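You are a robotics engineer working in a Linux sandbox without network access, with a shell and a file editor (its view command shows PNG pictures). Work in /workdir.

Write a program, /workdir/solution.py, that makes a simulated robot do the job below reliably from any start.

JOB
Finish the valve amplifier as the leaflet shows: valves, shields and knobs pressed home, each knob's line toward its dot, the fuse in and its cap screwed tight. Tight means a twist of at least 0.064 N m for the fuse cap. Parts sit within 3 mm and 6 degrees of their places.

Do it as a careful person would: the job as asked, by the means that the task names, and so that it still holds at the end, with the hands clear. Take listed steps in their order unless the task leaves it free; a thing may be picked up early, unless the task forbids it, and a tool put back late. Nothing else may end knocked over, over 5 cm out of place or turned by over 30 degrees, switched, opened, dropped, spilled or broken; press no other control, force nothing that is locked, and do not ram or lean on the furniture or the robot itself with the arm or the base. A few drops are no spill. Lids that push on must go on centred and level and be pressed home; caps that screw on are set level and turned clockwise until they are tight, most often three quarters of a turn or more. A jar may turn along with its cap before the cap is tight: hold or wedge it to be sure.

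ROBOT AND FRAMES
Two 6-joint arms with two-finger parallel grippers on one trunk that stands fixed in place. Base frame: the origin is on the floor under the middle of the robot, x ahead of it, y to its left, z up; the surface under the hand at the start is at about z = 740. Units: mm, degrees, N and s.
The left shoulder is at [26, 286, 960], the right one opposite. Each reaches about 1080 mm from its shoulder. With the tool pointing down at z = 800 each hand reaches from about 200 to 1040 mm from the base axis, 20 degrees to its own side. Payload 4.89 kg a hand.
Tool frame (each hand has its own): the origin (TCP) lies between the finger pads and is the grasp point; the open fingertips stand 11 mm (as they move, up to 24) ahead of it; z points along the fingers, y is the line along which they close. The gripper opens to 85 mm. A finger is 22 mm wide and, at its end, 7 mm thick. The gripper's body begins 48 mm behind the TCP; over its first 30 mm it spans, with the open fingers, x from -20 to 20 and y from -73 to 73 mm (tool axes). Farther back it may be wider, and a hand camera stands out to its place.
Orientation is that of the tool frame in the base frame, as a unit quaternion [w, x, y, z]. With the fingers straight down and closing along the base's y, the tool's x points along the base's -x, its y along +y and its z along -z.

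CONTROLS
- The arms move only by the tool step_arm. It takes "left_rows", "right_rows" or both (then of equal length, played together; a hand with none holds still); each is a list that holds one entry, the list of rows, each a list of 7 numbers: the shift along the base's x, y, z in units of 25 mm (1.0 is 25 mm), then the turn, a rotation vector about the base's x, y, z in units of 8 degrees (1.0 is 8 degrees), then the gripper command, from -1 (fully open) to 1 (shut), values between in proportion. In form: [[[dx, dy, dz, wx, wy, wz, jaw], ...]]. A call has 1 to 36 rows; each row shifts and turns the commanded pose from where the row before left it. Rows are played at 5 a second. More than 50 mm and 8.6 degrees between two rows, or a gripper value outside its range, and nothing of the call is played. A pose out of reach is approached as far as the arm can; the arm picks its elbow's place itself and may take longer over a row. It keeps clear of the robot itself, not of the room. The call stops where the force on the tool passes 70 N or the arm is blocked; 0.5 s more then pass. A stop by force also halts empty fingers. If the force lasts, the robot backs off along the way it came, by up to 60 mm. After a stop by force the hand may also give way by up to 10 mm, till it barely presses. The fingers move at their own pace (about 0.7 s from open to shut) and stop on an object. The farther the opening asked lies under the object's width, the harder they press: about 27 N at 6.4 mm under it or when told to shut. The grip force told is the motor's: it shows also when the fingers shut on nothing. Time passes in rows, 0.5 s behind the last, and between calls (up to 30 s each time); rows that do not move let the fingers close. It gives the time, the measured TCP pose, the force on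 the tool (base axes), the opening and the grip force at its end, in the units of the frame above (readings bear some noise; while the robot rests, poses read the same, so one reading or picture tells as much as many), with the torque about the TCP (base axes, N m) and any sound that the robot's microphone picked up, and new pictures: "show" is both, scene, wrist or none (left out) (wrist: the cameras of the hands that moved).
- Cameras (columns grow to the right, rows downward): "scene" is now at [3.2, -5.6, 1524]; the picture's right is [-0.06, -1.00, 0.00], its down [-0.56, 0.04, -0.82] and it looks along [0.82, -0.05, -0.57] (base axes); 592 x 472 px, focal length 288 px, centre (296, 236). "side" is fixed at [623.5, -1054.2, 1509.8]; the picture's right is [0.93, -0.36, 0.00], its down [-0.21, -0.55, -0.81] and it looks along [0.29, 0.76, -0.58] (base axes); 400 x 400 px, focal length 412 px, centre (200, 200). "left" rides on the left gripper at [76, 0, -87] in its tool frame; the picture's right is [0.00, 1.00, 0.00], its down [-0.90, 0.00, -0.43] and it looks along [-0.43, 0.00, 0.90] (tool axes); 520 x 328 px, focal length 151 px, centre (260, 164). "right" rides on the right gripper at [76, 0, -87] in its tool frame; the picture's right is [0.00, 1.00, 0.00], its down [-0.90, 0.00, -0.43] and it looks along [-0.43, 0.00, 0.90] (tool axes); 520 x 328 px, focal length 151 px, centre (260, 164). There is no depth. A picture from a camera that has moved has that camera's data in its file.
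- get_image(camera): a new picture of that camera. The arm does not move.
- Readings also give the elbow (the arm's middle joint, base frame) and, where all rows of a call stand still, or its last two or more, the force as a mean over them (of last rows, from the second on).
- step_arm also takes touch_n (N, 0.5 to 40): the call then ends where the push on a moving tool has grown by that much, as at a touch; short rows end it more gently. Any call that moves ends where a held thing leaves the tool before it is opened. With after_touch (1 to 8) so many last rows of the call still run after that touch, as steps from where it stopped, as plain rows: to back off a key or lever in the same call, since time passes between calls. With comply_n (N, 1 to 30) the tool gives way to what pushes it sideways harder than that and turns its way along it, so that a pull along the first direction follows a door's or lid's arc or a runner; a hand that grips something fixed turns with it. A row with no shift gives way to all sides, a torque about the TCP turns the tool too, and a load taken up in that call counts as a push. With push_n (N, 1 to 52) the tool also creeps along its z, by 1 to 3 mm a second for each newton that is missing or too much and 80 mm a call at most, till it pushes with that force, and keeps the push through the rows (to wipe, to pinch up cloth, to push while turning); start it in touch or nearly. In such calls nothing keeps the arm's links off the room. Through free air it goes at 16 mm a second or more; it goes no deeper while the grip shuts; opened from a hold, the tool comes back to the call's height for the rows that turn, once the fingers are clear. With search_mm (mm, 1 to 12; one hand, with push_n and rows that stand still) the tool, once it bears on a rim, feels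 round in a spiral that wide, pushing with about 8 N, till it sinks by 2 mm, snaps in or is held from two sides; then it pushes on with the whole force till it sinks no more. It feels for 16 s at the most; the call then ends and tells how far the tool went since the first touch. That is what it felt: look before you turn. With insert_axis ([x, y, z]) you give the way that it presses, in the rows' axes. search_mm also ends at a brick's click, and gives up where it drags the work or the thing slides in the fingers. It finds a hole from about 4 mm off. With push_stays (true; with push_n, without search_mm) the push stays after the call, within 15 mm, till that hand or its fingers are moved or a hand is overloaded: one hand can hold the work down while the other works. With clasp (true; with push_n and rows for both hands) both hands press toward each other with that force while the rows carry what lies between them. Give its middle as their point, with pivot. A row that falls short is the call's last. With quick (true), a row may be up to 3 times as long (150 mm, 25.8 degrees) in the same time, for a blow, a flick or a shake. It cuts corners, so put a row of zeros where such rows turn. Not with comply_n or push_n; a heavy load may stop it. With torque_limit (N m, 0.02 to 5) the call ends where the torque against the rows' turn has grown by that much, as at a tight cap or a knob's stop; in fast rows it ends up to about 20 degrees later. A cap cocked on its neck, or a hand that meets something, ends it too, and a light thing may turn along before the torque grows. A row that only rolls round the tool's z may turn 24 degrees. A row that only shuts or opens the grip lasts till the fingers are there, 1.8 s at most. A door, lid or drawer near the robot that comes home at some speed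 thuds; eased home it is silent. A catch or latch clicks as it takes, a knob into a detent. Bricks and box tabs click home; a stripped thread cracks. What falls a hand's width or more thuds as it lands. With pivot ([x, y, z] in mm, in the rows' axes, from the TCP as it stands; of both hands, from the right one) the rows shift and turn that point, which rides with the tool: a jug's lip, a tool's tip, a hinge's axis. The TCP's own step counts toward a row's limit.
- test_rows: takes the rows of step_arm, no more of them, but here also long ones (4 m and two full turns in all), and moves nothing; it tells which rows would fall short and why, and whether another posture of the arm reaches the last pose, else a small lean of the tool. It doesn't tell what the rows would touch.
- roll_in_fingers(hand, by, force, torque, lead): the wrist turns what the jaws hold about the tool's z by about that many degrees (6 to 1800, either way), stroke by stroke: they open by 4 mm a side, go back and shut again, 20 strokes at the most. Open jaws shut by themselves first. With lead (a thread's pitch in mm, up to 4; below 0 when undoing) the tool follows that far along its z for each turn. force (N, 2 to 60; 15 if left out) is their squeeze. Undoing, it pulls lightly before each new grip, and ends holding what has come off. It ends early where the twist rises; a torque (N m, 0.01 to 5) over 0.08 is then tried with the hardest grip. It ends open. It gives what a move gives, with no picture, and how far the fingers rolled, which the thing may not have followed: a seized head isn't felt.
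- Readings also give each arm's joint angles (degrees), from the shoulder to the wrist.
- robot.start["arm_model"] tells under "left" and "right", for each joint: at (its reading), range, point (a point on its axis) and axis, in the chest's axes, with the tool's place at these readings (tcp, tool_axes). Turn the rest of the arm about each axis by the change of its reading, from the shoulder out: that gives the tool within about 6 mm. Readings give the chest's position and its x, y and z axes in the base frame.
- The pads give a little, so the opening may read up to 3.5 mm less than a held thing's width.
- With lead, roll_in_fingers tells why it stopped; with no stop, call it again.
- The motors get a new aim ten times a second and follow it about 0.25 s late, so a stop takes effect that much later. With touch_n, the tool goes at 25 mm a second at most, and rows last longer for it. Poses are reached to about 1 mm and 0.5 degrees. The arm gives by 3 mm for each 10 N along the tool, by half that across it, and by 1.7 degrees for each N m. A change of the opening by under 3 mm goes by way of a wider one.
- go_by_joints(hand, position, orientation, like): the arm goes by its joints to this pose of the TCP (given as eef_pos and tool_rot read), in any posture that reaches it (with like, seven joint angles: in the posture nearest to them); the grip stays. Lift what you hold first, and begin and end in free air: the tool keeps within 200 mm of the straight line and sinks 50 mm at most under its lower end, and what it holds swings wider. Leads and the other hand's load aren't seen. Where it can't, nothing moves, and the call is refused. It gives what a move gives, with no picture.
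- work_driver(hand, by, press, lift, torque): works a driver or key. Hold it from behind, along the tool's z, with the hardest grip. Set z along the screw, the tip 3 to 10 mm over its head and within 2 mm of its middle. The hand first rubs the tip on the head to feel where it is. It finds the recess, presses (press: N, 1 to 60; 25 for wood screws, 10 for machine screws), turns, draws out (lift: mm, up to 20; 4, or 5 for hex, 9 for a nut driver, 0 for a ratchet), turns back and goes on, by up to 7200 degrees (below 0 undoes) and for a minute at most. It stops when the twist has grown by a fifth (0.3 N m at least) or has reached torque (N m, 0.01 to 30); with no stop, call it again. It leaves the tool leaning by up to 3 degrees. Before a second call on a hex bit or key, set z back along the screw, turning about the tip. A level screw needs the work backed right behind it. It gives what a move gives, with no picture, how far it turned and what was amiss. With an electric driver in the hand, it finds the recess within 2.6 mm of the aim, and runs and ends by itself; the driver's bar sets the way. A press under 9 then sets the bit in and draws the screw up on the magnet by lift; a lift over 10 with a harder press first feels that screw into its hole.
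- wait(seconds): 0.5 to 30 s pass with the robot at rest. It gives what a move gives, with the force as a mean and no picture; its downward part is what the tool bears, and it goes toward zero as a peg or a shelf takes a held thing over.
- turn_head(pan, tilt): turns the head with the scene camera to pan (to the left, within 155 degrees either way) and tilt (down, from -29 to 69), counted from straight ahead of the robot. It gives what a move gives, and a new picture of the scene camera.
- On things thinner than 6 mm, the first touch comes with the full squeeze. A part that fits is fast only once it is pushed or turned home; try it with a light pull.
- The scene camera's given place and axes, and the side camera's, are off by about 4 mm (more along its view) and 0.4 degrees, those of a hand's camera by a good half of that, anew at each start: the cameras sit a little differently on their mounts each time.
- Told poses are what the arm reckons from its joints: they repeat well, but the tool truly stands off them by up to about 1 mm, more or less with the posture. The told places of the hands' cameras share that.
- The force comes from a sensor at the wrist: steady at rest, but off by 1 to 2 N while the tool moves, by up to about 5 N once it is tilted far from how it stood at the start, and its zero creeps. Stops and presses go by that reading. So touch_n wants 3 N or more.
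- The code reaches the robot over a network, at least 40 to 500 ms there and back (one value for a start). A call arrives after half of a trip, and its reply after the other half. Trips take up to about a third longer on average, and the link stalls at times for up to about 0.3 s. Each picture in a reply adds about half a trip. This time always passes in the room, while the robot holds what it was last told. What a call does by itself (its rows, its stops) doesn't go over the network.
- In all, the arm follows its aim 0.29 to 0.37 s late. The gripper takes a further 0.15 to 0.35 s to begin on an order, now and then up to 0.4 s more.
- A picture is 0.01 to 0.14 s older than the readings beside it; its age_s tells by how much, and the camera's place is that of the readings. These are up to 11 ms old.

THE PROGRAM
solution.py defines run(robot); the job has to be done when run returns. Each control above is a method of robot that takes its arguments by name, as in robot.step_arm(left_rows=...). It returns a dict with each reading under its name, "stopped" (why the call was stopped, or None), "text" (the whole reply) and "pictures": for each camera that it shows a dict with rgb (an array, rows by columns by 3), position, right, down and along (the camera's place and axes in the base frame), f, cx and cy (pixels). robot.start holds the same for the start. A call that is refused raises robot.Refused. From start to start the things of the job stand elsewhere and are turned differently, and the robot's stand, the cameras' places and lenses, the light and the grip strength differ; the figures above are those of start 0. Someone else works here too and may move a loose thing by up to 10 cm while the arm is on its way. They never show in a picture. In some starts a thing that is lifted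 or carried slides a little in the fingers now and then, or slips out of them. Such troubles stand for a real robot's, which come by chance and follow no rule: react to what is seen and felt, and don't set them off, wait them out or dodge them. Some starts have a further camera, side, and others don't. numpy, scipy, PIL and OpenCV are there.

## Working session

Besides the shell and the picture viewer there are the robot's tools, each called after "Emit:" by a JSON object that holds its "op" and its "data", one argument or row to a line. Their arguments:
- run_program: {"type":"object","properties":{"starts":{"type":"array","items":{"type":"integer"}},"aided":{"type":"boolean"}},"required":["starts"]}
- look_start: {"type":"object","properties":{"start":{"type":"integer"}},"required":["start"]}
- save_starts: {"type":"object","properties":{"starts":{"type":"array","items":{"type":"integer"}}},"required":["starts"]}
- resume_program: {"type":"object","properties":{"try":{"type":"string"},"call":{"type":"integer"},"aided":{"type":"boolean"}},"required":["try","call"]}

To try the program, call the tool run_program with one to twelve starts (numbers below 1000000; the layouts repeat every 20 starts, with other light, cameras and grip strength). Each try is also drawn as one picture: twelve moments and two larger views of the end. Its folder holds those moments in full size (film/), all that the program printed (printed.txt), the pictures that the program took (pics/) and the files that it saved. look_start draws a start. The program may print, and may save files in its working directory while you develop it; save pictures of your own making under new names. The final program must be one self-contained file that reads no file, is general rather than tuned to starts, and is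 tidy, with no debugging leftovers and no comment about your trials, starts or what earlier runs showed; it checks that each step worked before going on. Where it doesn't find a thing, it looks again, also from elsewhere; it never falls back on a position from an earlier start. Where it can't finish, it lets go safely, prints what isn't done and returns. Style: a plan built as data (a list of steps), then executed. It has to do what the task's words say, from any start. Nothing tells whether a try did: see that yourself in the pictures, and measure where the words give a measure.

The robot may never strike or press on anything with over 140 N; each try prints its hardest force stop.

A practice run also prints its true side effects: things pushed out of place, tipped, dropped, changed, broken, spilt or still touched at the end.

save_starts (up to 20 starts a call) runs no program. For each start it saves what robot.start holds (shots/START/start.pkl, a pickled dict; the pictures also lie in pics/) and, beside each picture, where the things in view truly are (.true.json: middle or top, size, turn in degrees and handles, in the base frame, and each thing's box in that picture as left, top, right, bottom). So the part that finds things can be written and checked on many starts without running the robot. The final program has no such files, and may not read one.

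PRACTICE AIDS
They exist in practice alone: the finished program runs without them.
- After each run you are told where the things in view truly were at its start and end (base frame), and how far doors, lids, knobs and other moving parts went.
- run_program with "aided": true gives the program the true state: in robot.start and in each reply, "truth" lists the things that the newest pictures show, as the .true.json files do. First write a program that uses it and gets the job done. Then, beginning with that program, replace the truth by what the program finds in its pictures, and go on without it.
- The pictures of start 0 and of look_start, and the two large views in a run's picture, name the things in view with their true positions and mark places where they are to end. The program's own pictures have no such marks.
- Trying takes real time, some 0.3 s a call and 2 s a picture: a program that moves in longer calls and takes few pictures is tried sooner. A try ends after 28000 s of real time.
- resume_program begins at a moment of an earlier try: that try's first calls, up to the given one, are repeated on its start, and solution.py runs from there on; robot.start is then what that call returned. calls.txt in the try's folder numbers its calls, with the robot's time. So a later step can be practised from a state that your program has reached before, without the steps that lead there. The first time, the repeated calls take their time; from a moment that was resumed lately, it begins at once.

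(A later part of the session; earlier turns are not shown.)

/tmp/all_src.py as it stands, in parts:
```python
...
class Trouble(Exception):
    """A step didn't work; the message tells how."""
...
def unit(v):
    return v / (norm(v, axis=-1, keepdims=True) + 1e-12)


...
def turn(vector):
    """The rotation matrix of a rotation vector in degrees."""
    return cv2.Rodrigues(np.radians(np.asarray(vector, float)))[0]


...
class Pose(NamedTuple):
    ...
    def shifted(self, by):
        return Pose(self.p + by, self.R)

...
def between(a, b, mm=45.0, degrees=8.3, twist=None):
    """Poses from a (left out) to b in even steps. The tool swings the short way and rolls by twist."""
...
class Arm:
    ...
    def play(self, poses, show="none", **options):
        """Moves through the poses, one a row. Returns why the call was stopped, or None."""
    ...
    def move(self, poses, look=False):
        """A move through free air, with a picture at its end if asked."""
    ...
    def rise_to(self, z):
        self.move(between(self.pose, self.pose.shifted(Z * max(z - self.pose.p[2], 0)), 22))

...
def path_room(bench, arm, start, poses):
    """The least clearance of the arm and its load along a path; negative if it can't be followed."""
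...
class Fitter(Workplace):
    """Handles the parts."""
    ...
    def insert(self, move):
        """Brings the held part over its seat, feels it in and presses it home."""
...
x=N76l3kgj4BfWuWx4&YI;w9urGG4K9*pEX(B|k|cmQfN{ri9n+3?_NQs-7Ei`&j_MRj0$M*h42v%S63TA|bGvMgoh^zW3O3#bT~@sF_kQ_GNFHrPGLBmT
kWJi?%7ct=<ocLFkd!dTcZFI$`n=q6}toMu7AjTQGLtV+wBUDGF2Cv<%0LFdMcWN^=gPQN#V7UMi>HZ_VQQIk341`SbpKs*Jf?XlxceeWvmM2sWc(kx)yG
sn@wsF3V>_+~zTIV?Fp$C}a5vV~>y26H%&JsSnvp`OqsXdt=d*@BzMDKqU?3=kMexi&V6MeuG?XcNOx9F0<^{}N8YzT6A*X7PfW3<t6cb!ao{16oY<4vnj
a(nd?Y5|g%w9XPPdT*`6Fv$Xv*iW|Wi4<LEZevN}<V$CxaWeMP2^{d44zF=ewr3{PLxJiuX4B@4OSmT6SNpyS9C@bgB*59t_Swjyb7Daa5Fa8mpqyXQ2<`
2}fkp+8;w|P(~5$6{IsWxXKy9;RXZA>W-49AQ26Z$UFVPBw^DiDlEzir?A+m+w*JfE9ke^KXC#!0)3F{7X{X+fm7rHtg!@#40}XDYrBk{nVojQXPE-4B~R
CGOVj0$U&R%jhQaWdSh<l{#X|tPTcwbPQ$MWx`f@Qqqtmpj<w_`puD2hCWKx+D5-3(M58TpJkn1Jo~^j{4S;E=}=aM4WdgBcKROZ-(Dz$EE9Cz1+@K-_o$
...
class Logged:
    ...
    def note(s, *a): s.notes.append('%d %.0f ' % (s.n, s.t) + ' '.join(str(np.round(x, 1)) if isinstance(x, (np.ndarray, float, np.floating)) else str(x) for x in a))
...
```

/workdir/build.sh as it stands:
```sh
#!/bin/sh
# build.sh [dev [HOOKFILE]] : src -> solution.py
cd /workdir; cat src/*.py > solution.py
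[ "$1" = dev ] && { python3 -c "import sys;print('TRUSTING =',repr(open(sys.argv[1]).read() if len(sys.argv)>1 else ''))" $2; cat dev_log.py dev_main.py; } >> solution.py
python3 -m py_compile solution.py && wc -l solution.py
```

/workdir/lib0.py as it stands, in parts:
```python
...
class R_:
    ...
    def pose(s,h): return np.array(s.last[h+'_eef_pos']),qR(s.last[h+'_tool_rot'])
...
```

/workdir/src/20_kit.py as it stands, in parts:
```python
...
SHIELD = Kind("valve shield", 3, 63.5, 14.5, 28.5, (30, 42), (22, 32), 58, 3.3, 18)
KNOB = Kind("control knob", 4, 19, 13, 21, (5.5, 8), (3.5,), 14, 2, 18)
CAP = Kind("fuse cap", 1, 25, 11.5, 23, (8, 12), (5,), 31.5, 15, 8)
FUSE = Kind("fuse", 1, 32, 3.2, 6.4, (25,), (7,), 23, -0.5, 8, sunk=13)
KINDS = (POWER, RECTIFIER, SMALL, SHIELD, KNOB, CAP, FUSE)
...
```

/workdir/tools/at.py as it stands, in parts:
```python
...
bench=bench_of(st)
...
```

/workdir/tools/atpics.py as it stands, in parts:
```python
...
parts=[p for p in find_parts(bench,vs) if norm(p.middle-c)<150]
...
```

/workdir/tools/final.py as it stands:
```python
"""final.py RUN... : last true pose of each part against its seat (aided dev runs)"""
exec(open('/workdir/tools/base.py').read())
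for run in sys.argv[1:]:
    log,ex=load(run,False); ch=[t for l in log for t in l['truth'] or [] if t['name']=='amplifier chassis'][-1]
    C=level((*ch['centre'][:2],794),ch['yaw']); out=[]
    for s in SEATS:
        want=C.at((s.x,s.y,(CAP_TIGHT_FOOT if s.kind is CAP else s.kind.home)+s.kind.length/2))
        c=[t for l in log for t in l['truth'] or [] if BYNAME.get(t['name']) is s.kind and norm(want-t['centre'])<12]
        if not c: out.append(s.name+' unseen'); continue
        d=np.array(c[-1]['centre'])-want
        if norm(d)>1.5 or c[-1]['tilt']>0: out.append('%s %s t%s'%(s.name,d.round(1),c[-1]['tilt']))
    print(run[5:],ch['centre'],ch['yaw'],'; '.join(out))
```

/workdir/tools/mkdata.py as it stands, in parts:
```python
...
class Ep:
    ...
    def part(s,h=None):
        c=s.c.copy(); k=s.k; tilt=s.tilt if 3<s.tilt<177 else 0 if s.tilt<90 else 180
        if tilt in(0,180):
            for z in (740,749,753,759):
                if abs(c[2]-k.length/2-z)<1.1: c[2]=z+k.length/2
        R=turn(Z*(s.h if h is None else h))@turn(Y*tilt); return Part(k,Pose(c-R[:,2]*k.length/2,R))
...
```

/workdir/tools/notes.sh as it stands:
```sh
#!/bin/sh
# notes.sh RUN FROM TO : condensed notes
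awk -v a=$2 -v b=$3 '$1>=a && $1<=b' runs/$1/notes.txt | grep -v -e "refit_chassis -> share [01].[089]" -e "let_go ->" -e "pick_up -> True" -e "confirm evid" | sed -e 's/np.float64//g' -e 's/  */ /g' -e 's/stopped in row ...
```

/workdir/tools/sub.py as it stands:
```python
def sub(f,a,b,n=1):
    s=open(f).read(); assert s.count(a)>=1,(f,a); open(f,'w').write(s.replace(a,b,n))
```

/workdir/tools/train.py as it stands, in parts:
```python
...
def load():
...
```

```bash
cd /workdir && cat > tools/slips.py <<'E'
import pickle,sys,re,numpy as np
for run in sys.argv[1:]:
    L=open(run+'/notes.txt').read().split('\n'); e=pickle.load(open(run+'/extra.pkl','rb')); C={c[0]:c for c in e['calls']}; seen=set()
    for i,l in enumerate(L):
        if 'RAISED' in l and 'slipped' in l and (n:=int(l.split()[0])) not in seen:
            seen.add(n); pk=[x for x in L[:i] if re.search(r'pick_up (left|right)',x)][-1]; arm=pk.split()[3]
            sv=next((x for x in L[i:] if 'survey ->' in x),'')
            print(run[5:],n,l.split()[2],re.sub(r' +',' ',pk)[:75],'| at',C[n][4][arm+'_eef_pos'],[x[:70] for x in C[n][5]],'|',re.sub(r'np.float64','',sv)[:200])
E
python3 tools/slips.py runs/01[3-7]_*
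```

```text
016_start86 183 pick_up 177 471 pick_up left fuse [ 811.9 -143.9 769.4] tilt 0.0 pitch 15.0 cost 11 | at [804.2, -146.5, 830.9] [] | 198 515 survey -> 15 [] [529.8 137.4 739.2]
016_start95 130 insert 122 322 pick_up left valve shield [ 728.9 -137.3 778.9] tilt 0.0 pitch 0.0  | at [650.7, -23.0, 922.8] ['heard: thud', 'stopped in row 9 (left hand): the held thing left the tool; the comman'] | 153 398 survey -> 15 [('valve shield', [480.0, -166.0, 753.0], 90, (0.63))] [868.8  77.4 738.1]
016_start99 170 insert 163 477 pick_up left valve shield [ 617.2 -255.1 779.5] tilt 0.0 pitch 0.0  | at [643.5, -128.5, 923.4] ['stopped in row 8 (left hand): the held thing left the tool; the comman'] | 198 572 survey -> 15 [('valve shield', [955.0, -230.0, 753.0], 91, (0.63)), ('control knob', [934.0, -165.0, 750.0], 100, (0.52))] [919.5  80.5 738.7]
016_start99 377 pick_up 371 1162 pick_up right control knob [ 934.2 -164.8 750.4] tilt 99.9 pitch 1 | at [930.5, -168.2, 810.9] [] | 398 1240 survey -> 15 [('control knob', [939.0, -166.0, 750.0], 99, (0.61))] [919.   79.3 738.7]
017_start109 272 insert 265 821 pick_up right control knob [ 812. -289.6 756.9] tilt 0.0 pitch 0.0  | at [728.8, -161.0, 898.1] ['heard: thud', 'stopped in row 11 (right hand): the held thing left the tool; the comm'] | 287 876 survey -> 15 [] [974.2  94.8 738.4]
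017_start110 128 insert 121 352 pick_up right valve shield [ 863.5 -458.1 770.2] tilt 0.0 pitch 0.0 | at [646.8, -274.0, 963.0] ['heard: thud', 'stopped in row 14 (right hand): the held thing left the tool; the comm'] | 144 410 survey -> 15 [] [818.6 -68.8 738.5]
```

```bash
cd /workdir && for x in "016_start86 183 fuse" "016_start95 130 shield" "016_start99 170 shield" "017_start109 272 knob" "017_start110 128 shield"; do set -- $x; echo $1; awk -v n=$2 '$1>n' runs/$1/notes.txt | grep -E "pick_up (left|right).*$3" | head -4 | sed 's/  */ /g' | cut -c1-110; done
```

```text
016_start86
201 532 pick_up left fuse [ 811.9 -143.4 769.4] tilt 0.0 pitch 15.0 cost 7.1 fuse
209 553 pick_up left fuse [ 811.6 -144. 769.4] tilt 0.0 pitch 15.0 cost 9.4 fuse
225 600 pick_up left fuse cap [796.2 351.7 760.7] tilt 0.0 pitch 0.0 cost 5.1 fuse cap
016_start95
159 421 pick_up left valve shield [ 728.4 -136. 779.2] tilt 0.0 pitch 0.0 cost 5.1 shield V1
175 468 pick_up right valve shield [ 716. -246.8 779.2] tilt 0.0 pitch 0.0 cost 5.2 shield V2
192 511 pick_up right valve shield [ 479.5 -165.9 752.8] tilt 89.8 pitch 45.0 cost 8.0 [ 620.1 -179.6 747.5]
204 543 pick_up right valve shield [ 622.4 -180.1 779.2] tilt 0.0 pitch 0.0 cost 4.2 shield V3
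016_start99
204 600 pick_up left valve shield [ 618.8 -253.5 779.5] tilt 0.0 pitch 0.0 cost 5.5 shield V1
220 651 pick_up right valve shield [ 778.8 -259.6 779.5] tilt 0.0 pitch 0.0 cost 5.6 shield V2
237 698 pick_up right valve shield [ 955.3 -229.6 753.1] tilt 90.2 pitch 105.0 cost 13.2 [ 489.2 -150.1 753.3]
252 743 pick_up right valve shield [ 521.5 -146.5 753.2] tilt 90.3 pitch 45.0 cost 8.5 [491.1 -60.1 738.7]
017_start109
289 885 pick_up right control knob [ 782.1 -272.9 757. ] tilt 0.0 pitch 0.0 cost 5.8 bass knob
305 930 pick_up right control knob [ 817.4 -127. 757. ] tilt 0.0 pitch 0.0 cost 6.2 treble knob
322 976 pick_up left control knob [899.5 134.5 757. ] tilt 0.0 pitch 0.0 cost 7.7 level knob
017_start110
151 433 pick_up right valve shield [ 736.5 -513.9 770.2] tilt 0.0 pitch 0.0 cost 5.6 shield V1
165 475 pick_up right valve shield [ 722.8 -371.1 779.2] tilt 0.0 pitch 0.0 cost 6.1 shield V2
179 515 pick_up right valve shield [ 776.7 -108.5 779.2] tilt 0.0 pitch 0.0 cost 5.6 shield V3
```

```bash
cd /workdir && tools/notes.sh 016_start86 175 222 170; python3 - <<'E'
import pickle,numpy as np
e=pickle.load(open('runs/016_start86/extra.pkl','rb'))
for c in e['calls']:
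    if 178<=c[0]<=184 or 202<=c[0]<=216:
        r=c[4]; print(c[0],c[2],r['left_eef_pos'],r['left_ft_force'],r['left_opening'],r['left_finger_force'])
E
grep -h "pick_up -> False\|close_on -> False" runs/01[67]*/notes.txt | wc -l; grep -B3 "pick_up -> False" runs/017*/notes.txt | grep -E "pick_up (left|right)|close_on|False" | sed 's/  */ /g' | cut -c6-140
```

```text
175 460 close_on -> False 18.0
175 460 pick_up -> False 18.0
177 471 inspect -> fuse True trust 0.7 err [0.9 0.1 0.4] tilt 0/0
177 471 pick_up left fuse [ 811.9 -143.9 769.4] tilt 0.0 pitch 15.0 cost 11.7 fuse
178 475 close_on err [0.5 0.2 0.4] tilt 0/0 open 18
182 482 close_on -> True 5.3
183 484 pick_up RAISED Trouble('the fuse slipped out of the fingers')
183 484 free_hands
198 515 survey -> 15 [] [529.8 137.4 739.2]
201 532 inspect -> fuse True trust 0.6 err [-0.1 1.6 0.4] tilt 0/0
201 532 pick_up left fuse [ 811.9 -143.4 769.4] tilt 0.0 pitch 15.0 cost 7.1 fuse
202 537 close_on err [-0.6 2.3 0.4] tilt 0/0 open 18
207 546 close_on -> False 18.0
207 546 pick_up -> False 18.0
209 553 inspect -> fuse True trust 0.7 err [-0.4 1. 0.4] tilt 0/0
209 553 pick_up left fuse [ 811.6 -144. 769.4] tilt 0.0 pitch 15.0 cost 9.4 fuse
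210 560 close_on err [-0.5 1.8 0.4] tilt 0/0 open 18
214 567 close_on -> True 5.9
219 588 step_arm ['the left tool went since the first touch: [-0.3, 0.9, -22.2]', 'stopped in row 5 (left hand): it sank and bears again, or is held from two sides; the c
219 588 press -> False foot [85.2 -8.6 -3. ]
178 pick_up [805.3, -147.2, 830.1] [0.3, 0.8, -0.5] 18.0 0.0
179 pick_up [804.3, -146.8, 830.1] [0.2, 0.4, -0.6] 18.0 0.0
180 pick_up [804.2, -146.6, 805.8] [-0.1, -0.1, -0.3] 18.0 0.0
181 pick_up [804.2, -146.6, 805.8] [0.0, 0.1, -0.5] 5.3 19.2
182 pick_up [804.2, -146.6, 805.8] [0.0, -0.1, -0.1] 5.3 19.2
183 pick_up [804.2, -146.5, 830.9] [-0.1, 0.1, -1.1] 0.0 17.8
184 free_hands [804.2, -146.5, 830.9] [0.2, 0.3, -1.2] 5.9 0.0
202 pick_up [806.3, -141.0, 832.1] [-0.1, 0.0, -0.2] 18.0 0.0
203 pick_up [805.3, -140.2, 832.0] [0.3, -0.5, -0.6] 18.0 0.0
204 pick_up [805.4, -140.3, 806.3] [0.2, -0.1, -0.4] 18.0 0.1
205 pick_up [805.4, -140.3, 807.7] [0.0, 0.0, 1.5] 0.0 17.6
206 pick_up [805.3, -140.2, 806.5] [-0.2, 0.0, -0.3] 18.0 0.2
207 pick_up [805.4, -140.5, 831.8] [0.3, -0.1, -0.8] 18.0 0.2
208 inspect [810.4, -12.6, 899.5] [0.0, 0.0, -1.0] 18.0 0.0
209 inspect [755.4, -144.1, 899.4] [-0.3, 0.0, -1.0] 18.0 0.0
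210 pick_up [810.5, -139.1, 829.6] [0.6, 0.2, -0.4] 18.0 0.0
211 pick_up [810.4, -139.1, 829.7] [0.1, 0.8, 0.0] 18.0 0.1
212 pick_up [810.4, -138.1, 804.8] [-0.4, 0.1, -0.5] 18.0 0.0
213 pick_up [810.4, -138.2, 804.8] [-0.3, 0.5, -0.7] 5.9 20.4
214 pick_up [810.4, -138.2, 804.8] [-0.1, 0.8, -0.6] 5.9 20.6
215 pick_up [810.7, -138.1, 829.4] [-0.5, 0.3, -1.2] 5.9 20.8
216 insert [743.3, 207.2, 890.3] [-0.2, 0.6, 0.0] 5.9 20.5
9
017_start105/notes.txt-266 883 pick_up right control knob [ 694.6 -140.8 757.3] tilt 0.0 pitch 0.0 cost 5.6 level knob
017_start105/notes.txt:267 889 pick_up -> False 38.1
017_start112/notes.txt-288 806 close_on err [ 0.2 -0.8 -1.2] tilt 0/0 yaw 1.8 open 38
017_start112/notes.txt-291 812 close_on -> False 38.0
017_start112/notes.txt:291 812 pick_up -> False 38.0
```

```bash
cd /workdir && python3 - <<'E'
import sys; sys.path.insert(0,'tools')
from sub import sub
sub('src/20_kit.py','6.4, (25,), (7,)','6.4, (21,), (7,)')
E
cat > hook_drop.py <<'E'
global _pick, _rng, _drops
_pick, _rng, _drops = Fitter.pick_up, np.random.default_rng(int(abs(robot.start['left_eef_pos'][0] * 1000 + robot.start['pictures']['left']['rgb'].sum()))), []
def pick_up(self, move, views):
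    if not _pick(self, move, views): return False
    arm, kind = move.arm, move.part.kind
    if len(_drops) < 5 and _drops.count(kind) < 2 and _rng.random() < {KNOB: .35, CAP: .6, FUSE: .6, SHIELD: .25}.get(kind, .1):
        _drops.append(kind); way = unit((self.bench.chassis.p - arm.pose.p) * (1, 1, 0)) @ turn(Z * _rng.uniform(-50, 50))
        goal = arm.pose.shifted(Z * _rng.uniform(5, 25) + way * _rng.uniform(25, 60)); poses = between(arm.pose, goal, 8)
        if path_room(self.bench, arm, arm.pose, poses) < 5: poses = [arm.pose] * 4
        self.robot.note('DROP', kind.name, arm.pose.p); arm.opening = kind.width + 12; arm.play(poses + poses[-1:] * 3)
        arm.rise_to(arm.pose.p[2] + 30) if False else None
        self.bench.parts.remove(move.part); arm.load = None
        raise Trouble('DROP ' + kind.name)
    return True
Fitter.pick_up = pick_up
E
./build.sh dev hook_drop.py
```

```text
2557 solution.py
```

Emit:
{"op": "run_program", "data": {
  "starts": [120,122,125,126,127,128,130,132,134,135,146,137],
  "aided": true
}}

```text
start 120: the program ran to its end; ended at 1374 s after 443 calls; force stops 0; side effects: none; picture: runs/020_start120/film.png
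truly, at the start (base frame, mm): power valve middle [676.0, 282.0, 799.0], turned 83.0 degrees; power valve middle [906.0, -11.0, 799.0], turned 127.0 degrees; rectifier valve middle [906.0, 101.0, 789.0], turned -60.0 degrees; small valve middle [735.0, 225.0, 788.0], turned -90.0 degrees; small valve middle [800.0, 225.0, 788.0], turned -90.0 degrees; small valve middle [865.0, 225.0, 788.0], turned -90.0 degrees; valve shield middle [921.0, -102.0, 781.0], turned -124.0 degrees; valve shield middle [900.0, -227.0, 781.0], turned 43.0 degrees; valve shield middle [932.0, -379.0, 781.0], turned -180.0 degrees; fuse cap middle [923.0, -469.0, 761.0], turned -142.0 degrees; control knob middle [784.0, -310.0, 758.0], turned -102.0 degrees; control knob middle [776.0, -408.0, 758.0], turned 26.0 degrees; control knob middle [735.0, -536.0, 749.0], turned -103.0 degrees; control knob middle [659.0, -440.0, 758.0], turned 16.0 degrees; amplifier chassis middle [760.0, -70.0, 800.0], turned -90.0 degrees; valve rack middle [785.0, 195.0, 757.0], turned -90.0 degrees
truly, at the end (base frame, mm): power valve middle [818.0, -8.0, 844.0], turned 8.0 degrees; power valve middle [818.0, -70.0, 844.0], turned 158.0 degrees; rectifier valve middle [818.0, -132.0, 834.0], turned -135.0 degrees; valve shield middle [752.0, -75.0, 829.0], turned -141.0 degrees; valve shield middle [752.0, -15.0, 829.0], turned 93.0 degrees; valve shield middle [752.0, 45.0, 829.0], turned -180.0 degrees; fuse cap middle [752.0, -155.0, 817.0], turned -123.0 degrees; control knob middle [696.0, 50.0, 806.0], turned -90.0 degrees; control knob middle [696.0, -145.0, 806.0], turned -89.0 degrees; control knob middle [696.0, -15.0, 806.0], turned -90.0 degrees; control knob middle [696.0, -80.0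, 806.0], turned -89.0 degrees
Couldn't fit the shield V1: DROP valve shield.
Couldn't fit the fuse: DROP fuse.
Couldn't fit the fuse: DROP fuse.
Couldn't fit the bass knob: DROP control knob.
Couldn't fit the treble knob: DROP control knob.
The amplifier is finished.
t 1374 calls 443 pics 228 real 2159

start 122: the program ran to its end; ended at 658 s after 244 calls; force stops 0; side effects: none; picture: runs/020_start122/film.png
truly, at the start (base frame, mm): power valve middle [832.0, 444.0, 799.0], turned 46.0 degrees; power valve middle [929.0, 142.0, 799.0], turned 176.0 degrees; rectifier valve middle [606.0, 109.0, 780.0], turned -109.0 degrees; small valve middle [735.0, 375.0, 788.0], turned -90.0 degrees; small valve middle [800.0, 375.0, 788.0], turned -90.0 degrees; small valve middle [865.0, 375.0, 788.0], turned -90.0 degrees; valve shield middle [830.0, -311.0, 781.0], turned 165.0 degrees; valve shield middle [607.0, -363.0, 772.0], turned 139.0 degrees; valve shield middle [760.0, -118.0, 781.0], turned -35.0 degrees; fuse cap middle [735.0, -242.0, 761.0], turned -95.0 degrees; control knob middle [909.0, -202.0, 758.0], turned 49.0 degrees; control knob middle [586.0, -36.0, 749.0], turned 73.0 degrees; control knob middle [916.0, -311.0, 758.0], turned 147.0 degrees; control knob middle [935.0, -154.0, 758.0], turned -104.0 degrees; amplifier chassis middle [760.0, 80.0, 800.0], turned -90.0 degrees; valve rack middle [785.0, 345.0, 757.0], turned -90.0 degrees
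truly, at the end (base frame, mm): power valve middle [818.0, 142.0, 844.0], turned -44.0 degrees; power valve middle [818.0, 79.0, 844.0], turned 145.0 degrees; rectifier valve middle [215.0, 47.0, 61.0], turned 115.0 degrees; small valve middle [735.0, 375.0, 788.0], turned -90.0 degrees; small valve middle [800.0, 375.0, 788.0], turned -90.0 degrees; small valve middle [865.0, 375.0, 788.0], turned -90.0 degrees; valve shield middle [830.0, -311.0, 781.0], turned 165.0 degrees; valve shield middle [607.0, -363.0, 772.0], turned 139.0 degrees; valve shield middle [760.0, -118.0, 781.0], turned -35.0 degrees; fuse cap middle [735.0, -242.0, 761.0], turned -95.0 degrees; control knob middle [909.0, -202.0, 758.0], turned 49.0 degrees; control knob middle [586.0, -36.0, 749.0], turned 73.0 degrees; control knob middle [916.0, -311.0, 758.0], turned 147.0 degrees; control knob middle [935.0, -154.0, 758.0], turned -104.0 degrees
Couldn't fit the rectifier: DROP rectifier valve.
Couldn't fit the rectifier: no rectifier valve was found.
Couldn't fit the rectifier: no rectifier valve was found.
Couldn't fit the rectifier: no rectifier valve was found.
Couldn't fit the rectifier: no rectifier valve was found.
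Not done: fit the rectifier; fit the valve V1; fit the valve V2; fit the valve V3; fit the shield V1; fit the shield V2; fit the shield V3; fit the fuse; fit the fuse cap; screw the fuse cap tight; fit the gain knob; turn the gain knob to its dot; fit the bass knob; turn the bass knob to its dot; fit the treble knob; turn the treble knob to its dot; fit the level knob; turn the level knob to its dot; take the hands clear
t 658 calls 244 pics 231 real 1136

start 125: the program ran to its end; ended at 1118 s after 429 calls; force stops 0; side effects: none; picture: runs/020_start125/film.png
truly, at the start (base frame, mm): power valve middle [601.0, 456.0, 799.0], turned 131.0 degrees; power valve middle [791.0, 85.0, 799.0], turned 33.0 degrees; rectifier valve middle [766.0, 432.0, 789.0], turned 9.0 degrees; small valve middle [635.0, 375.0, 788.0], turned -90.0 degrees; small valve middle [700.0, 375.0, 788.0], turned -90.0 degrees; small valve middle [765.0, 375.0, 788.0], turned -90.0 degrees; valve shield middle [831.0, 16.0, 781.0], turned 147.0 degrees; valve shield middle [570.0, -237.0, 781.0], turned -69.0 degrees; valve shield middle [760.0, -169.0, 781.0], turned 73.0 degrees; fuse cap middle [834.0, -300.0, 761.0], turned -81.0 degrees; control knob middle [693.0, -141.0, 758.0], turned 65.0 degrees; control knob middle [841.0, -232.0, 758.0], turned -44.0 degrees; control knob middle [552.0, -120.0, 758.0], turned -5.0 degrees; control knob middle [715.0, -272.0, 758.0], turned 92.0 degrees; valve rack middle [685.0, 345.0, 757.0], turned -90.0 degrees; amplifier chassis middle [660.0, 80.0, 800.0], turned -90.0 degrees
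truly, at the end (base frame, mm): power valve middle [718.0, 142.0, 844.0], turned 41.0 degrees; power valve middle [718.0, 79.0, 844.0], turned -13.0 degrees; rectifier valve middle [718.0, 18.0, 834.0], turned -104.0 degrees; small valve middle [652.0, 135.0, 823.0], turned -135.0 degrees; small valve middle [652.0, 75.0, 823.0], turned -135.0 degrees; valve shield middle [652.0, 195.0, 829.0], turned -160.0 degrees; valve shield middle [652.0, 135.0, 829.0], turned -27.0 degrees; valve shield middle [652.0, 75.0, 829.0], turned 101.0 degrees; fuse cap middle [652.0, -5.0, 817.0], turned -59.0 degrees; control knob middle [596.0, 5.0, 806.0], turned -90.0 degrees; control knob middle [596.0, 135.0, 806.0], turned -91.0 degrees; control knob middle [596.0, 200.0, 806.0], turned -90.0 degrees; control knob middle [596.0, 70.0, 806.0], turned -92.0 degrees
Couldn't fit the rectifier: DROP rectifier valve.
Couldn't fit the fuse cap: DROP fuse cap.
Couldn't fit the fuse cap: DROP fuse cap.
Couldn't fit the treble knob: DROP control knob.
Couldn't fit the level knob: DROP control knob.
The amplifier is finished.
t 1118 calls 429 pics 218 real 1820

start 126: the program ran to its end; ended at 1263 s after 469 calls; force stops 0; side effects: none; picture: runs/020_start126/film.png
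truly, at the start (base frame, mm): power valve middle [645.0, -267.0, 799.0], turned 57.0 degrees; power valve middle [589.0, -218.0, 799.0], turned -73.0 degrees; rectifier valve middle [798.0, -236.0, 789.0], turned 168.0 degrees; small valve middle [765.0, -175.0, 788.0], turned 90.0 degrees; small valve middle [700.0, -175.0, 788.0], turned 90.0 degrees; small valve middle [635.0, -175.0, 788.0], turned 90.0 degrees; valve shield middle [717.0, 603.0, 772.0], turned 161.0 degrees; valve shield middle [822.0, 514.0, 781.0], turned -172.0 degrees; valve shield middle [592.0, 281.0, 781.0], turned 42.0 degrees; fuse cap middle [796.0, 351.0, 761.0], turned 140.0 degrees; control knob middle [576.0, 511.0, 758.0], turned -113.0 degrees; control knob middle [605.0, 150.0, 758.0], turned -102.0 degrees; control knob middle [668.0, 492.0, 758.0], turned -176.0 degrees; control knob middle [546.0, 425.0, 758.0], turned 167.0 degrees; amplifier leaflet middle [434.0, 137.0, 873.0], turned 90.0 degrees; amplifier chassis middle [740.0, 120.0, 800.0], turned 90.0 degrees
truly, at the end (base frame, mm): power valve middle [682.0, 121.0, 844.0], turned 117.0 degrees; power valve middle [682.0, 58.0, 844.0], turned 2.0 degrees; rectifier valve middle [682.0, 182.0, 834.0], turned -116.0 degrees; valve shield middle [748.0, 125.0, 829.0], turned 167.0 degrees; valve shield middle [748.0, 5.0, 829.0], turned 173.0 degrees; valve shield middle [748.0, 65.0, 829.0], turned -2.0 degrees; fuse cap middle [748.0, 205.0, 817.0], turned 166.0 degrees; control knob middle [804.0, 65.0, 806.0], turned 90.0 degrees; control knob middle [804.0, 130.0, 806.0], turned 90.0 degrees; control knob middle [804.0, 0.0, 806.0], turned 89.0 degrees; control knob middle [804.0, 195.0, 806.0], turned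 90.0 degrees
Couldn't fit the valve V1: DROP small valve.
Couldn't fit the shield V2: DROP valve shield.
Couldn't fit the fuse cap: DROP fuse cap.
Couldn't fit the fuse cap: DROP fuse cap.
Couldn't fit the level knob: DROP control knob.
The amplifier is finished.
t 1263 calls 469 pics 254 real 2056

start 127: the program ran to its end; ended at 1461 s after 547 calls; force stops 0; side effects: none; picture: runs/020_start127/film.png
truly, at the start (base frame, mm): power valve middle [896.0, 434.0, 799.0], turned 172.0 degrees; power valve middle [707.0, 459.0, 799.0], turned -114.0 degrees; rectifier valve middle [919.0, 322.0, 789.0], turned -108.0 degrees; small valve middle [735.0, 375.0, 788.0], turned -90.0 degrees; small valve middle [800.0, 375.0, 788.0], turned -90.0 degrees; small valve middle [865.0, 375.0, 788.0], turned -90.0 degrees; valve shield middle [917.0, -128.0, 781.0], turned 74.0 degrees; valve shield middle [630.0, -236.0, 781.0], turned -102.0 degrees; valve shield middle [877.0, -309.0, 781.0], turned 97.0 degrees; fuse cap middle [780.0, -120.0, 761.0], turned 125.0 degrees; control knob middle [687.0, -192.0, 758.0], turned 60.0 degrees; control knob middle [818.0, -346.0, 749.0], turned 45.0 degrees; control knob middle [923.0, -226.0, 758.0], turned -51.0 degrees; control knob middle [816.0, -229.0, 758.0], turned 51.0 degrees; amplifier chassis middle [760.0, 80.0, 800.0], turned -90.0 degrees; valve rack middle [785.0, 345.0, 757.0], turned -90.0 degrees
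truly, at the end (base frame, mm): power valve middle [819.0, 79.0, 844.0], turned 97.0 degrees; power valve middle [819.0, 142.0, 844.0], turned 156.0 degrees; rectifier valve middle [818.0, 18.0, 834.0], turned 178.0 degrees; small valve middle [752.0, 75.0, 823.0], turned -19.0 degrees; small valve middle [752.0, 195.0, 823.0], turned -90.0 degrees; small valve middle [752.0, 135.0, 823.0], turned -120.0 degrees; valve shield middle [752.0, 75.0, 829.0], turned 60.0 degrees; valve shield middle [752.0, 195.0, 829.0], turned -49.0 degrees; valve shield middle [752.0, 135.0, 829.0], turned 149.0 degrees; fuse cap middle [780.0, -120.0, 761.0], turned 125.0 degrees; control knob middle [687.0, -192.0, 758.0], turned 60.0 degrees; control knob middle [818.0, -346.0, 749.0], turned 45.0 degrees; control knob middle [923.0, -226.0, 758.0], turned -51.0 degrees; control knob middle [816.0, -229.0, 758.0], turned 51.0 degrees
Couldn't fit the right power valve: DROP power valve.
Couldn't fit the valve V3: DROP small valve.
Couldn't fit the shield V2: DROP valve shield.
Couldn't fit the shield V2: DROP valve shield.
Couldn't fit the fuse: DROP fuse.
Couldn't fit the fuse: the fuse slipped out of the fingers.
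Couldn't fit the fuse: the fuse stands -13 mm off its height.
Couldn't fit the fuse: no fuse was found.
Couldn't fit the fuse: no fuse was found.
Not done: fit the fuse; fit the fuse cap; screw the fuse cap tight; fit the gain knob; turn the gain knob to its dot; fit the bass knob; turn the bass knob to its dot; fit the treble knob; turn the treble knob to its dot; fit the level knob; turn the level knob to its dot; take the hands clear
t 1461 calls 547 pics 374 real 2289

start 128: the program ran to its end; ended at 1371 s after 492 calls; force stops 0; side effects: none; picture: runs/020_start128/film.png
truly, at the start (base frame, mm): power valve middle [829.0, 230.0, 799.0], turned 163.0 degrees; power valve middle [666.0, 287.0, 799.0], turned -90.0 degrees; rectifier valve middle [492.0, 81.0, 780.0], turned -69.0 degrees; small valve middle [635.0, 225.0, 788.0], turned -90.0 degrees; small valve middle [700.0, 225.0, 788.0], turned -90.0 degrees; small valve middle [765.0, 225.0, 788.0], turned -90.0 degrees; valve shield middle [535.0, -236.0, 781.0], turned 177.0 degrees; valve shield middle [799.0, -79.0, 781.0], turned -115.0 degrees; valve shield middle [692.0, -468.0, 781.0], turned 40.0 degrees; fuse cap middle [814.0, -450.0, 761.0], turned 146.0 degrees; control knob middle [459.0, -136.0, 749.0], turned 177.0 degrees; control knob middle [574.0, -379.0, 758.0], turned 35.0 degrees; control knob middle [630.0, -433.0, 758.0], turned 31.0 degrees; control knob middle [851.0, -403.0, 758.0], turned -102.0 degrees; valve rack middle [685.0, 195.0, 757.0], turned -90.0 degrees; amplifier chassis middle [660.0, -70.0, 800.0], turned -90.0 degrees
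truly, at the end (base frame, mm): power valve middle [718.0, -8.0, 844.0], turned 88.0 degrees; power valve middle [718.0, -70.0, 844.0], turned -158.0 degrees; rectifier valve middle [718.0, -132.0, 834.0], turned 6.0 degrees; valve shield middle [652.0, 45.0, 829.0], turned 163.0 degrees; valve shield middle [652.0, -15.0, 829.0], turned -117.0 degrees; valve shield middle [652.0, -75.0, 829.0], turned -109.0 degrees; fuse cap middle [652.0, -155.0, 817.0], turned 144.0 degrees; control knob middle [596.0, 50.0, 806.0], turned -92.0 degrees; control knob middle [596.0, -80.0, 806.0], turned -90.0 degrees; control knob middle [596.0, -15.0, 806.0], turned -89.0 degrees; control knob middle [596.0, -145.0, 806.0], turned -90.0 degrees
Couldn't fit the rectifier: DROP rectifier valve.
Couldn't fit the valve V2: DROP small valve.
Couldn't fit the shield V1: DROP valve shield.
Couldn't fit the fuse cap: DROP fuse cap.
Couldn't fit the fuse cap: DROP fuse cap.
The amplifier is finished.
t 1371 calls 492 pics 264 real 2225

start 130: the program ran to its end; ended at 1277 s after 458 calls; force stops 0; side effects: none; picture: runs/020_start130/film.png
truly, at the start (base frame, mm): power valve middle [677.0, 297.0, 799.0], turned 26.0 degrees; power valve middle [548.0, 309.0, 799.0], turned -44.0 degrees; rectifier valve middle [495.0, 177.0, 789.0], turned -52.0 degrees; small valve middle [585.0, 225.0, 788.0], turned -90.0 degrees; small valve middle [650.0, 225.0, 788.0], turned -90.0 degrees; small valve middle [715.0, 225.0, 788.0], turned -90.0 degrees; valve shield middle [777.0, -108.0, 781.0], turned -135.0 degrees; valve shield middle [863.0, -458.0, 772.0], turned -133.0 degrees; valve shield middle [737.0, -514.0, 772.0], turned -48.0 degrees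; fuse cap middle [523.0, -375.0, 761.0], turned -90.0 degrees; control knob middle [690.0, -289.0, 758.0], turned -69.0 degrees; control knob middle [795.0, -384.0, 758.0], turned -23.0 degrees; control knob middle [679.0, -446.0, 758.0], turned -41.0 degrees; control knob middle [603.0, -305.0, 758.0], turned 19.0 degrees; valve rack middle [635.0, 195.0, 757.0], turned -90.0 degrees; amplifier chassis middle [610.0, -70.0, 800.0], turned -90.0 degrees
truly, at the end (base frame, mm): power valve middle [668.0, -70.0, 844.0], turned -34.0 degrees; power valve middle [668.0, -8.0, 844.0], turned -119.0 degrees; rectifier valve middle [668.0, -132.0, 834.0], turned -112.0 degrees; valve shield middle [602.0, -15.0, 829.0], turned -104.0 degrees; valve shield middle [602.0, -75.0, 829.0], turned -105.0 degrees; valve shield middle [602.0, 45.0, 829.0], turned -34.0 degrees; fuse cap middle [602.0, -155.0, 817.0], turned -72.0 degrees; control knob middle [546.0, -145.0, 806.0], turned -91.0 degrees; control knob middle [546.0, -15.0, 806.0], turned -88.0 degrees; control knob middle [546.0, 50.0, 806.0], turned -90.0 degrees; control knob middle [546.0, -80.0, 806.0], turned -88.0 degrees
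Couldn't fit the shield V2: DROP valve shield.
Couldn't fit the shield V3: DROP valve shield.
Couldn't fit the fuse cap: DROP fuse cap.
Couldn't fit the fuse cap: DROP fuse cap.
Couldn't fit the gain knob: DROP control knob.
The amplifier is finished.
t 1277 calls 458 pics 239 real 2170

start 132: the program ran to its end; ended at 1065 s after 411 calls; force stops 0; side effects: none; picture: runs/020_start132/film.png
truly, at the start (base frame, mm): power valve middle [730.0, 331.0, 799.0], turned -117.0 degrees; power valve middle [647.0, 333.0, 799.0], turned -86.0 degrees; rectifier valve middle [803.0, 343.0, 789.0], turned 75.0 degrees; small valve middle [735.0, 275.0, 788.0], turned -90.0 degrees; small valve middle [800.0, 275.0, 788.0], turned -90.0 degrees; small valve middle [865.0, 275.0, 788.0], turned -90.0 degrees; valve shield middle [950.0, -271.0, 781.0], turned 57.0 degrees; valve shield middle [730.0, -412.0, 781.0], turned 103.0 degrees; valve shield middle [705.0, -362.0, 781.0], turned 34.0 degrees; fuse cap middle [634.0, -180.0, 761.0], turned 73.0 degrees; control knob middle [562.0, -101.0, 749.0], turned -53.0 degrees; control knob middle [807.0, -507.0, 749.0], turned -69.0 degrees; control knob middle [733.0, -498.0, 749.0], turned 125.0 degrees; control knob middle [892.0, -28.0, 758.0], turned -85.0 degrees; valve rack middle [785.0, 245.0, 757.0], turned -90.0 degrees; amplifier chassis middle [760.0, -20.0, 800.0], turned -90.0 degrees
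truly, at the end (base frame, mm): power valve middle [818.0, -20.0, 844.0], turned -132.0 degrees; power valve middle [818.0, 42.0, 844.0], turned -161.0 degrees; rectifier valve middle [818.0, -82.0, 834.0], turned -15.0 degrees; small valve middle [753.0, -25.0, 823.0], turned -120.0 degrees; small valve middle [752.0, 95.0, 823.0], turned -90.0 degrees; small valve middle [752.0, 35.0, 823.0], turned -120.0 degrees; valve shield middle [752.0, -25.0, 829.0], turned 102.0 degrees; valve shield middle [752.0, 95.0, 829.0], turned 148.0 degrees; valve shield middle [752.0, 35.0, 829.0], turned 79.0 degrees; fuse cap middle [752.0, -105.0, 817.0], turned 75.0 degrees; control knob middle [696.0, 100.0, 806.0], turned -91.0 degrees; control knob middle [696.0, 35.0, 806.0], turned -90.0 degrees; control knob middle [696.0, -30.0, 806.0], turned -90.0 degrees; control knob middle [696.0, -95.0, 806.0], turned -91.0 degrees
Couldn't fit the fuse: DROP fuse.
Couldn't fit the fuse cap: DROP fuse cap.
Couldn't fit the treble knob: DROP control knob.
Couldn't fit the level knob: DROP control knob.
The amplifier is finished.
t 1065 calls 411 pics 205 real 1715

start 134: the program ran to its end; ended at 1445 s after 589 calls; force stops 0; side effects: none; picture: runs/020_start134/film.png
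truly, at the start (base frame, mm): power valve middle [743.0, 416.0, 799.0], turned 117.0 degrees; power valve middle [873.0, 45.0, 799.0], turned -32.0 degrees; rectifier valve middle [605.0, 362.0, 789.0], turned -156.0 degrees; small valve middle [685.0, 325.0, 788.0], turned -90.0 degrees; small valve middle [750.0, 325.0, 788.0], turned -90.0 degrees; small valve middle [815.0, 325.0, 788.0], turned -90.0 degrees; valve shield middle [853.0, -347.0, 781.0], turned -16.0 degrees; valve shield middle [577.0, -201.0, 781.0], turned 31.0 degrees; valve shield middle [653.0, -309.0, 781.0], turned -174.0 degrees; fuse cap middle [806.0, -403.0, 752.0], turned 88.0 degrees; control knob middle [862.0, -280.0, 758.0], turned 86.0 degrees; control knob middle [829.0, -204.0, 758.0], turned -125.0 degrees; control knob middle [755.0, -446.0, 749.0], turned -3.0 degrees; control knob middle [759.0, -306.0, 758.0], turned -136.0 degrees; valve rack middle [735.0, 295.0, 757.0], turned -90.0 degrees; amplifier chassis middle [710.0, 30.0, 800.0], turned -90.0 degrees
truly, at the end (base frame, mm): amplifier fuse middle [629.0, 302.0, 769.0], turned -140.0 degrees; power valve middle [768.0, 92.0, 844.0], turned 27.0 degrees; power valve middle [768.0, 28.0, 844.0], turned -78.0 degrees; rectifier valve middle [768.0, -32.0, 834.0], turned 120.0 degrees; valve shield middle [702.0, 145.0, 829.0], turned -15.0 degrees; valve shield middle [702.0, 25.0, 829.0], turned 60.0 degrees; valve shield middle [702.0, 85.0, 829.0], turned -117.0 degrees; fuse cap middle [806.0, -403.0, 752.0], turned 88.0 degrees; control knob middle [829.0, -204.0, 758.0], turned -125.0 degrees; control knob middle [755.0, -446.0, 749.0], turned -3.0 degrees; control knob middle [759.0, -306.0, 758.0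], turned -136.0 degrees
Couldn't fit the rectifier: DROP rectifier valve.
Couldn't fit the valve V1: DROP small valve.
Couldn't fit the shield V1: DROP valve shield.
Couldn't fit the shield V2: DROP valve shield.
Couldn't fit the shield V2: the valve shield slipped out of the fingers.
Couldn't fit the fuse: DROP fuse.
Couldn't fit the fuse: the fuse slipped out of the fingers.
Couldn't fit the fuse: the fuse couldn't be picked up.
Couldn't fit the fuse: the fuse couldn't be picked up.
Couldn't fit the fuse: no fuse was found.
Not done: fit the fuse; fit the fuse cap; screw the fuse cap tight; fit the gain knob; turn the gain knob to its dot; fit the bass knob; turn the bass knob to its dot; fit the treble knob; turn the treble knob to its dot; fit the level knob; turn the level knob to its dot; take the hands clear
t 1445 calls 589 pics 387 real 2190

start 135: the program ran to its end; ended at 1453 s after 511 calls; force stops 0; side effects: none; picture: runs/020_start135/film.png
truly, at the start (base frame, mm): power valve middle [712.0, 442.0, 799.0], turned 118.0 degrees; power valve middle [543.0, 321.0, 799.0], turned 84.0 degrees; rectifier valve middle [848.0, 340.0, 789.0], turned 120.0 degrees; small valve middle [635.0, 375.0, 788.0], turned -90.0 degrees; small valve middle [700.0, 375.0, 788.0], turned -90.0 degrees; small valve middle [765.0, 375.0, 788.0], turned -90.0 degrees; valve shield middle [729.0, -138.0, 781.0], turned -63.0 degrees; valve shield middle [716.0, -247.0, 781.0], turned 172.0 degrees; valve shield middle [480.0, -167.0, 755.0], turned -92.0 degrees; fuse cap middle [558.0, -275.0, 761.0], turned 153.0 degrees; control knob middle [773.0, -258.0, 758.0], turned 174.0 degrees; control knob middle [793.0, 43.0, 758.0],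 turned 134.0 degrees; control knob middle [487.0, -76.0, 749.0], turned 55.0 degrees; control knob middle [732.0, -358.0, 749.0], turned 2.0 degrees; amplifier chassis middle [660.0, 80.0, 800.0], turned -90.0 degrees; amplifier project board middle [690.0, 80.0, 744.0], turned -90.0 degrees
truly, at the end (base frame, mm): power valve middle [718.0, 142.0, 844.0], turned 27.0 degrees; power valve middle [718.0, 80.0, 844.0], turned 24.0 degrees; rectifier valve middle [718.0, 18.0, 834.0], turned 45.0 degrees; valve shield middle [652.0, 135.0, 829.0], turned -78.0 degrees; valve shield middle [652.0, 195.0, 829.0], turned 164.0 degrees; valve shield middle [652.0, 75.0, 829.0], turned 102.0 degrees; fuse cap middle [652.0, -5.0, 817.0], turned 158.0 degrees; control knob middle [596.0, 200.0, 806.0], turned -92.0 degrees; control knob middle [596.0, 5.0, 806.0], turned -91.0 degrees; control knob middle [596.0, 70.0, 806.0], turned -90.0 degrees; control knob middle [596.0, 135.0, 806.0], turned -90.0 degrees
Couldn't fit the shield V1: DROP valve shield.
Couldn't fit the shield V3: DROP valve shield.
Couldn't fit the fuse: DROP fuse.
Couldn't fit the fuse: DROP fuse.
Couldn't fit the fuse cap: DROP fuse cap.
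The amplifier is finished.
t 1453 calls 511 pics 270 real 2506

start 146: the program ran to its end; ended at 1476 s after 560 calls; force stops 0; side effects: none; picture: runs/020_start146/film.png
truly, at the start (base frame, mm): power valve middle [645.0, -267.0, 799.0], turned 57.0 degrees; power valve middle [589.0, -218.0, 799.0], turned -73.0 degrees; rectifier valve middle [798.0, -236.0, 789.0], turned 168.0 degrees; small valve middle [765.0, -175.0, 788.0], turned 90.0 degrees; small valve middle [700.0, -175.0, 788.0], turned 90.0 degrees; small valve middle [635.0, -175.0, 788.0], turned 90.0 degrees; valve shield middle [717.0, 603.0, 772.0], turned 161.0 degrees; valve shield middle [822.0, 514.0, 781.0], turned -172.0 degrees; valve shield middle [592.0, 281.0, 781.0], turned 42.0 degrees; fuse cap middle [796.0, 351.0, 761.0], turned 140.0 degrees; control knob middle [576.0, 511.0, 758.0], turned -113.0 degrees; control knob middle [605.0, 150.0, 758.0], turned -102.0 degrees; control knob middle [668.0, 492.0, 758.0], turned -176.0 degrees; control knob middle [546.0, 425.0, 758.0], turned 167.0 degrees; amplifier leaflet middle [434.0, 137.0, 873.0], turned 90.0 degrees; valve rack middle [715.0, -145.0, 757.0], turned 90.0 degrees
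truly, at the end (base frame, mm): power valve middle [682.0, 120.0, 844.0], turned 117.0 degrees; power valve middle [682.0, 58.0, 844.0], turned 1.0 degrees; rectifier valve middle [682.0, 182.0, 834.0], turned -117.0 degrees; small valve middle [748.0, 65.0, 823.0], turned 105.0 degrees; small valve middle [748.0, 5.0, 823.0], turned 78.0 degrees; valve shield middle [748.0, 125.0, 829.0], turned -90.0 degrees; valve shield middle [748.0, 5.0, 829.0], turned 166.0 degrees; valve shield middle [748.0, 65.0, 829.0], turned 0.0 degrees; fuse cap middle [748.0, 205.0, 817.0], turned 128.0 degrees; control knob middle [804.0, 195.0, 806.0], turned 90.0 degrees; control knob middle [804.0, 65.0, 806.0], turned 89.0 degrees; control knob middle [804.0, 0.0, 806.0], turned 89.0 degrees; control knob middle [804.0, 130.0, 806.0], turned 89.0 degrees
Couldn't fit the shield V1: DROP valve shield.
Couldn't fit the shield V2: DROP valve shield.
Couldn't fit the fuse: DROP fuse.
Couldn't fit the fuse: DROP fuse.
Couldn't fit the gain knob: DROP control knob.
Couldn't fit the bass knob: the control knob slipped out of the fingers.
The amplifier is finished.
t 1476 calls 560 pics 297 real 2546

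start 137: the program ran to its end; ended at 1029 s after 342 calls; force stops 0; side effects: none; picture: runs/020_start137/film.png
truly, at the start (base frame, mm): power valve middle [852.0, 172.0, 799.0], turned -79.0 degrees; power valve middle [848.0, 40.0, 799.0], turned 75.0 degrees; rectifier valve middle [882.0, 407.0, 789.0], turned 142.0 degrees; small valve middle [685.0, 375.0, 788.0], turned -90.0 degrees; small valve middle [750.0, 375.0, 788.0], turned -90.0 degrees; small valve middle [815.0, 375.0, 788.0], turned -90.0 degrees; valve shield middle [862.0, -133.0, 781.0], turned 167.0 degrees; valve shield middle [677.0, -357.0, 755.0], turned -159.0 degrees; valve shield middle [654.0, -278.0, 781.0], turned -36.0 degrees; fuse cap middle [749.0, -390.0, 752.0], turned 14.0 degrees; control knob middle [624.0, -195.0, 758.0], turned -108.0 degrees; control knob middle [844.0, -216.0, 758.0], turned 140.0 degrees; control knob middle [862.0, -360.0, 749.0], turned -71.0 degrees; control knob middle [582.0, 62.0, 758.0], turned 72.0 degrees; valve rack middle [735.0, 345.0, 757.0], turned -90.0 degrees; amplifier chassis middle [710.0, 80.0, 800.0], turned -90.0 degrees
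truly, at the end (base frame, mm): power valve middle [769.0, 142.0, 844.0], turned -139.0 degrees; power valve middle [768.0, 80.0, 844.0], turned 31.0 degrees; rectifier valve middle [768.0, 18.0, 834.0], turned 50.0 degrees; valve shield middle [702.0, 195.0, 829.0], turned 152.0 degrees; valve shield middle [702.0, 75.0, 829.0], turned 27.0 degrees; valve shield middle [702.0, 135.0, 829.0], turned 4.0 degrees; fuse cap middle [702.0, -5.0, 817.0], turned 31.0 degrees; control knob middle [646.0, 200.0, 806.0], turned -91.0 degrees; control knob middle [646.0, 70.0, 806.0], turned -93.0 degrees; control knob middle [646.0, 135.0, 806.0], turned -90.0 degrees; control knob middle [646.0, 5.0, 806.0], turned -89.0 degrees
Couldn't fit the gain knob: DROP control knob.
The amplifier is finished.
t 1029 calls 342 pics 144 real 1792
```

```bash
cd /workdir; python3 tools/final.py runs/020_* | sed 's/; [a-zA-Z0-9 ]* unseen//g' | cut -c1-200; python3 tools/presses.py runs/020_* | sed 's/np.float64//g' | cut -c1-330
```

```text
020_start120 [760.0, -70.0, 800.0] -90.0 left power valve [0. 0. 0.] t1; valve V2 [ 0.  -1.  -0.8] t1
020_start122 [760.0, 80.0, 800.0] -90.0 right power valve [ 0. -1.  0.] t1
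020_start125 [660.0, 80.0, 800.0] -90.0 right power valve [ 0. -1.  0.] t1
020_start126 [740.0, 120.0, 800.0] 90.0 right power valve [0. 1. 0.] t1; valve V1 [ 0.   1.  -0.8] t1; valve V2 [ 0.   0.  -0.8] t1
020_start127 [760.0, 80.0, 800.0] -90.0 left power valve [1. 0. 0.] t1; right power valve [ 1. -1.  0.] t1
020_start128 [660.0, -70.0, 800.0] -90.0 
020_start130 [610.0, -70.0, 800.0] -90.0 
020_start132 [760.0, -20.0, 800.0] -90.0 valve V3 [ 1.   0.  -0.8] t1
020_start134 [710.0, 30.0, 800.0] -90.0 right power valve [ 0. -2.  0.] t2; valve V3 [ 0.  -1.  -0.8] t1
020_start135 [660.0, 80.0, 800.0] -90.0 fuse [ 0.   0.  -0.5] t180
020_start137 [710.0, 80.0, 800.0] -90.0 left power valve [1. 0. 0.] t1
020_start146 [740.0, 120.0, 800.0] 90.0 fuse [ 0.   0.  -0.5] t180
power valve 25 lateral [0.4 0.4 0.4 0.4] dz [-6.9 -6.9 -6.9] time [4.  5.7 6.  6.2] snap 0.96 foot [-0.9 -0.5  0.8  3.  11.9] retries 0
     []
rectifier valve 11 lateral [nan nan nan nan] dz [nan nan nan] time [5.5 5.7 6.  6.3] snap 1.0 foot [-1.4 -1.  -0.3  0.3  2. ] retries 0
     []
small valve 33 lateral [0.3 0.4 0.7 1.1] dz [-8.8 -5.3 -4.7] time [3.7 4.5 5.1 7.8] snap 1.0 foot [-1.  -0.6  0.4  1.3  2.2] retries 0
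     []
valve shield 33 lateral [0.7 1.4 1.8 2.7] dz [-26.6  -0.9  -0.7] time [ 5.1  5.8  8.3 10.4] snap 1.0 foot [-11.4  -4.9   2.7   3.9   4.4] retries 0
     [('020_start120', 171, (2.6), (-13.7), 10, 0.0), ('020_start120', 185, (2.7), (-14.1), 10, 15.0)]
fuse 11 lateral [1.7 1.9 5.5 6. ] dz [-7.6 -0.1  0.1] time [ 6.9  8.2 19.  19.2] snap 0.0 foot [-2.3 -2.  -0.9  0.2  1.1] retries 1
     [('020_start127', 427, (6.0), (-7.6), 19, 0.0), ('020_start127', 432, (5.5), (-0.6), 19, 0.0)]
fuse cap 9 lateral [0.3 0.3 0.4 0.8] dz [-3.4 -0.1  0. ] time [5.3 6.7 7.3 7.5] snap 0.0 foot [13.6 13.6 14.8 15.3 15.6] retries 0
     []
control knob 36 lateral [0.5 1.2 1.8 3. ] dz [-12.3  -9.4  -0.7] time [2.6 3.5 5.8 7.9] snap 0.97 foot [0.7 1.2 2.2 3.4 4.1] retries 0
     [('020_start137', 319, (3.0), (-12.3), 5, 0.0)]
numpy/lib/_nanfunctions_impl.py:1406: RuntimeWarning: All-NaN slice encountered
  return _nanquantile_unchecked(
```

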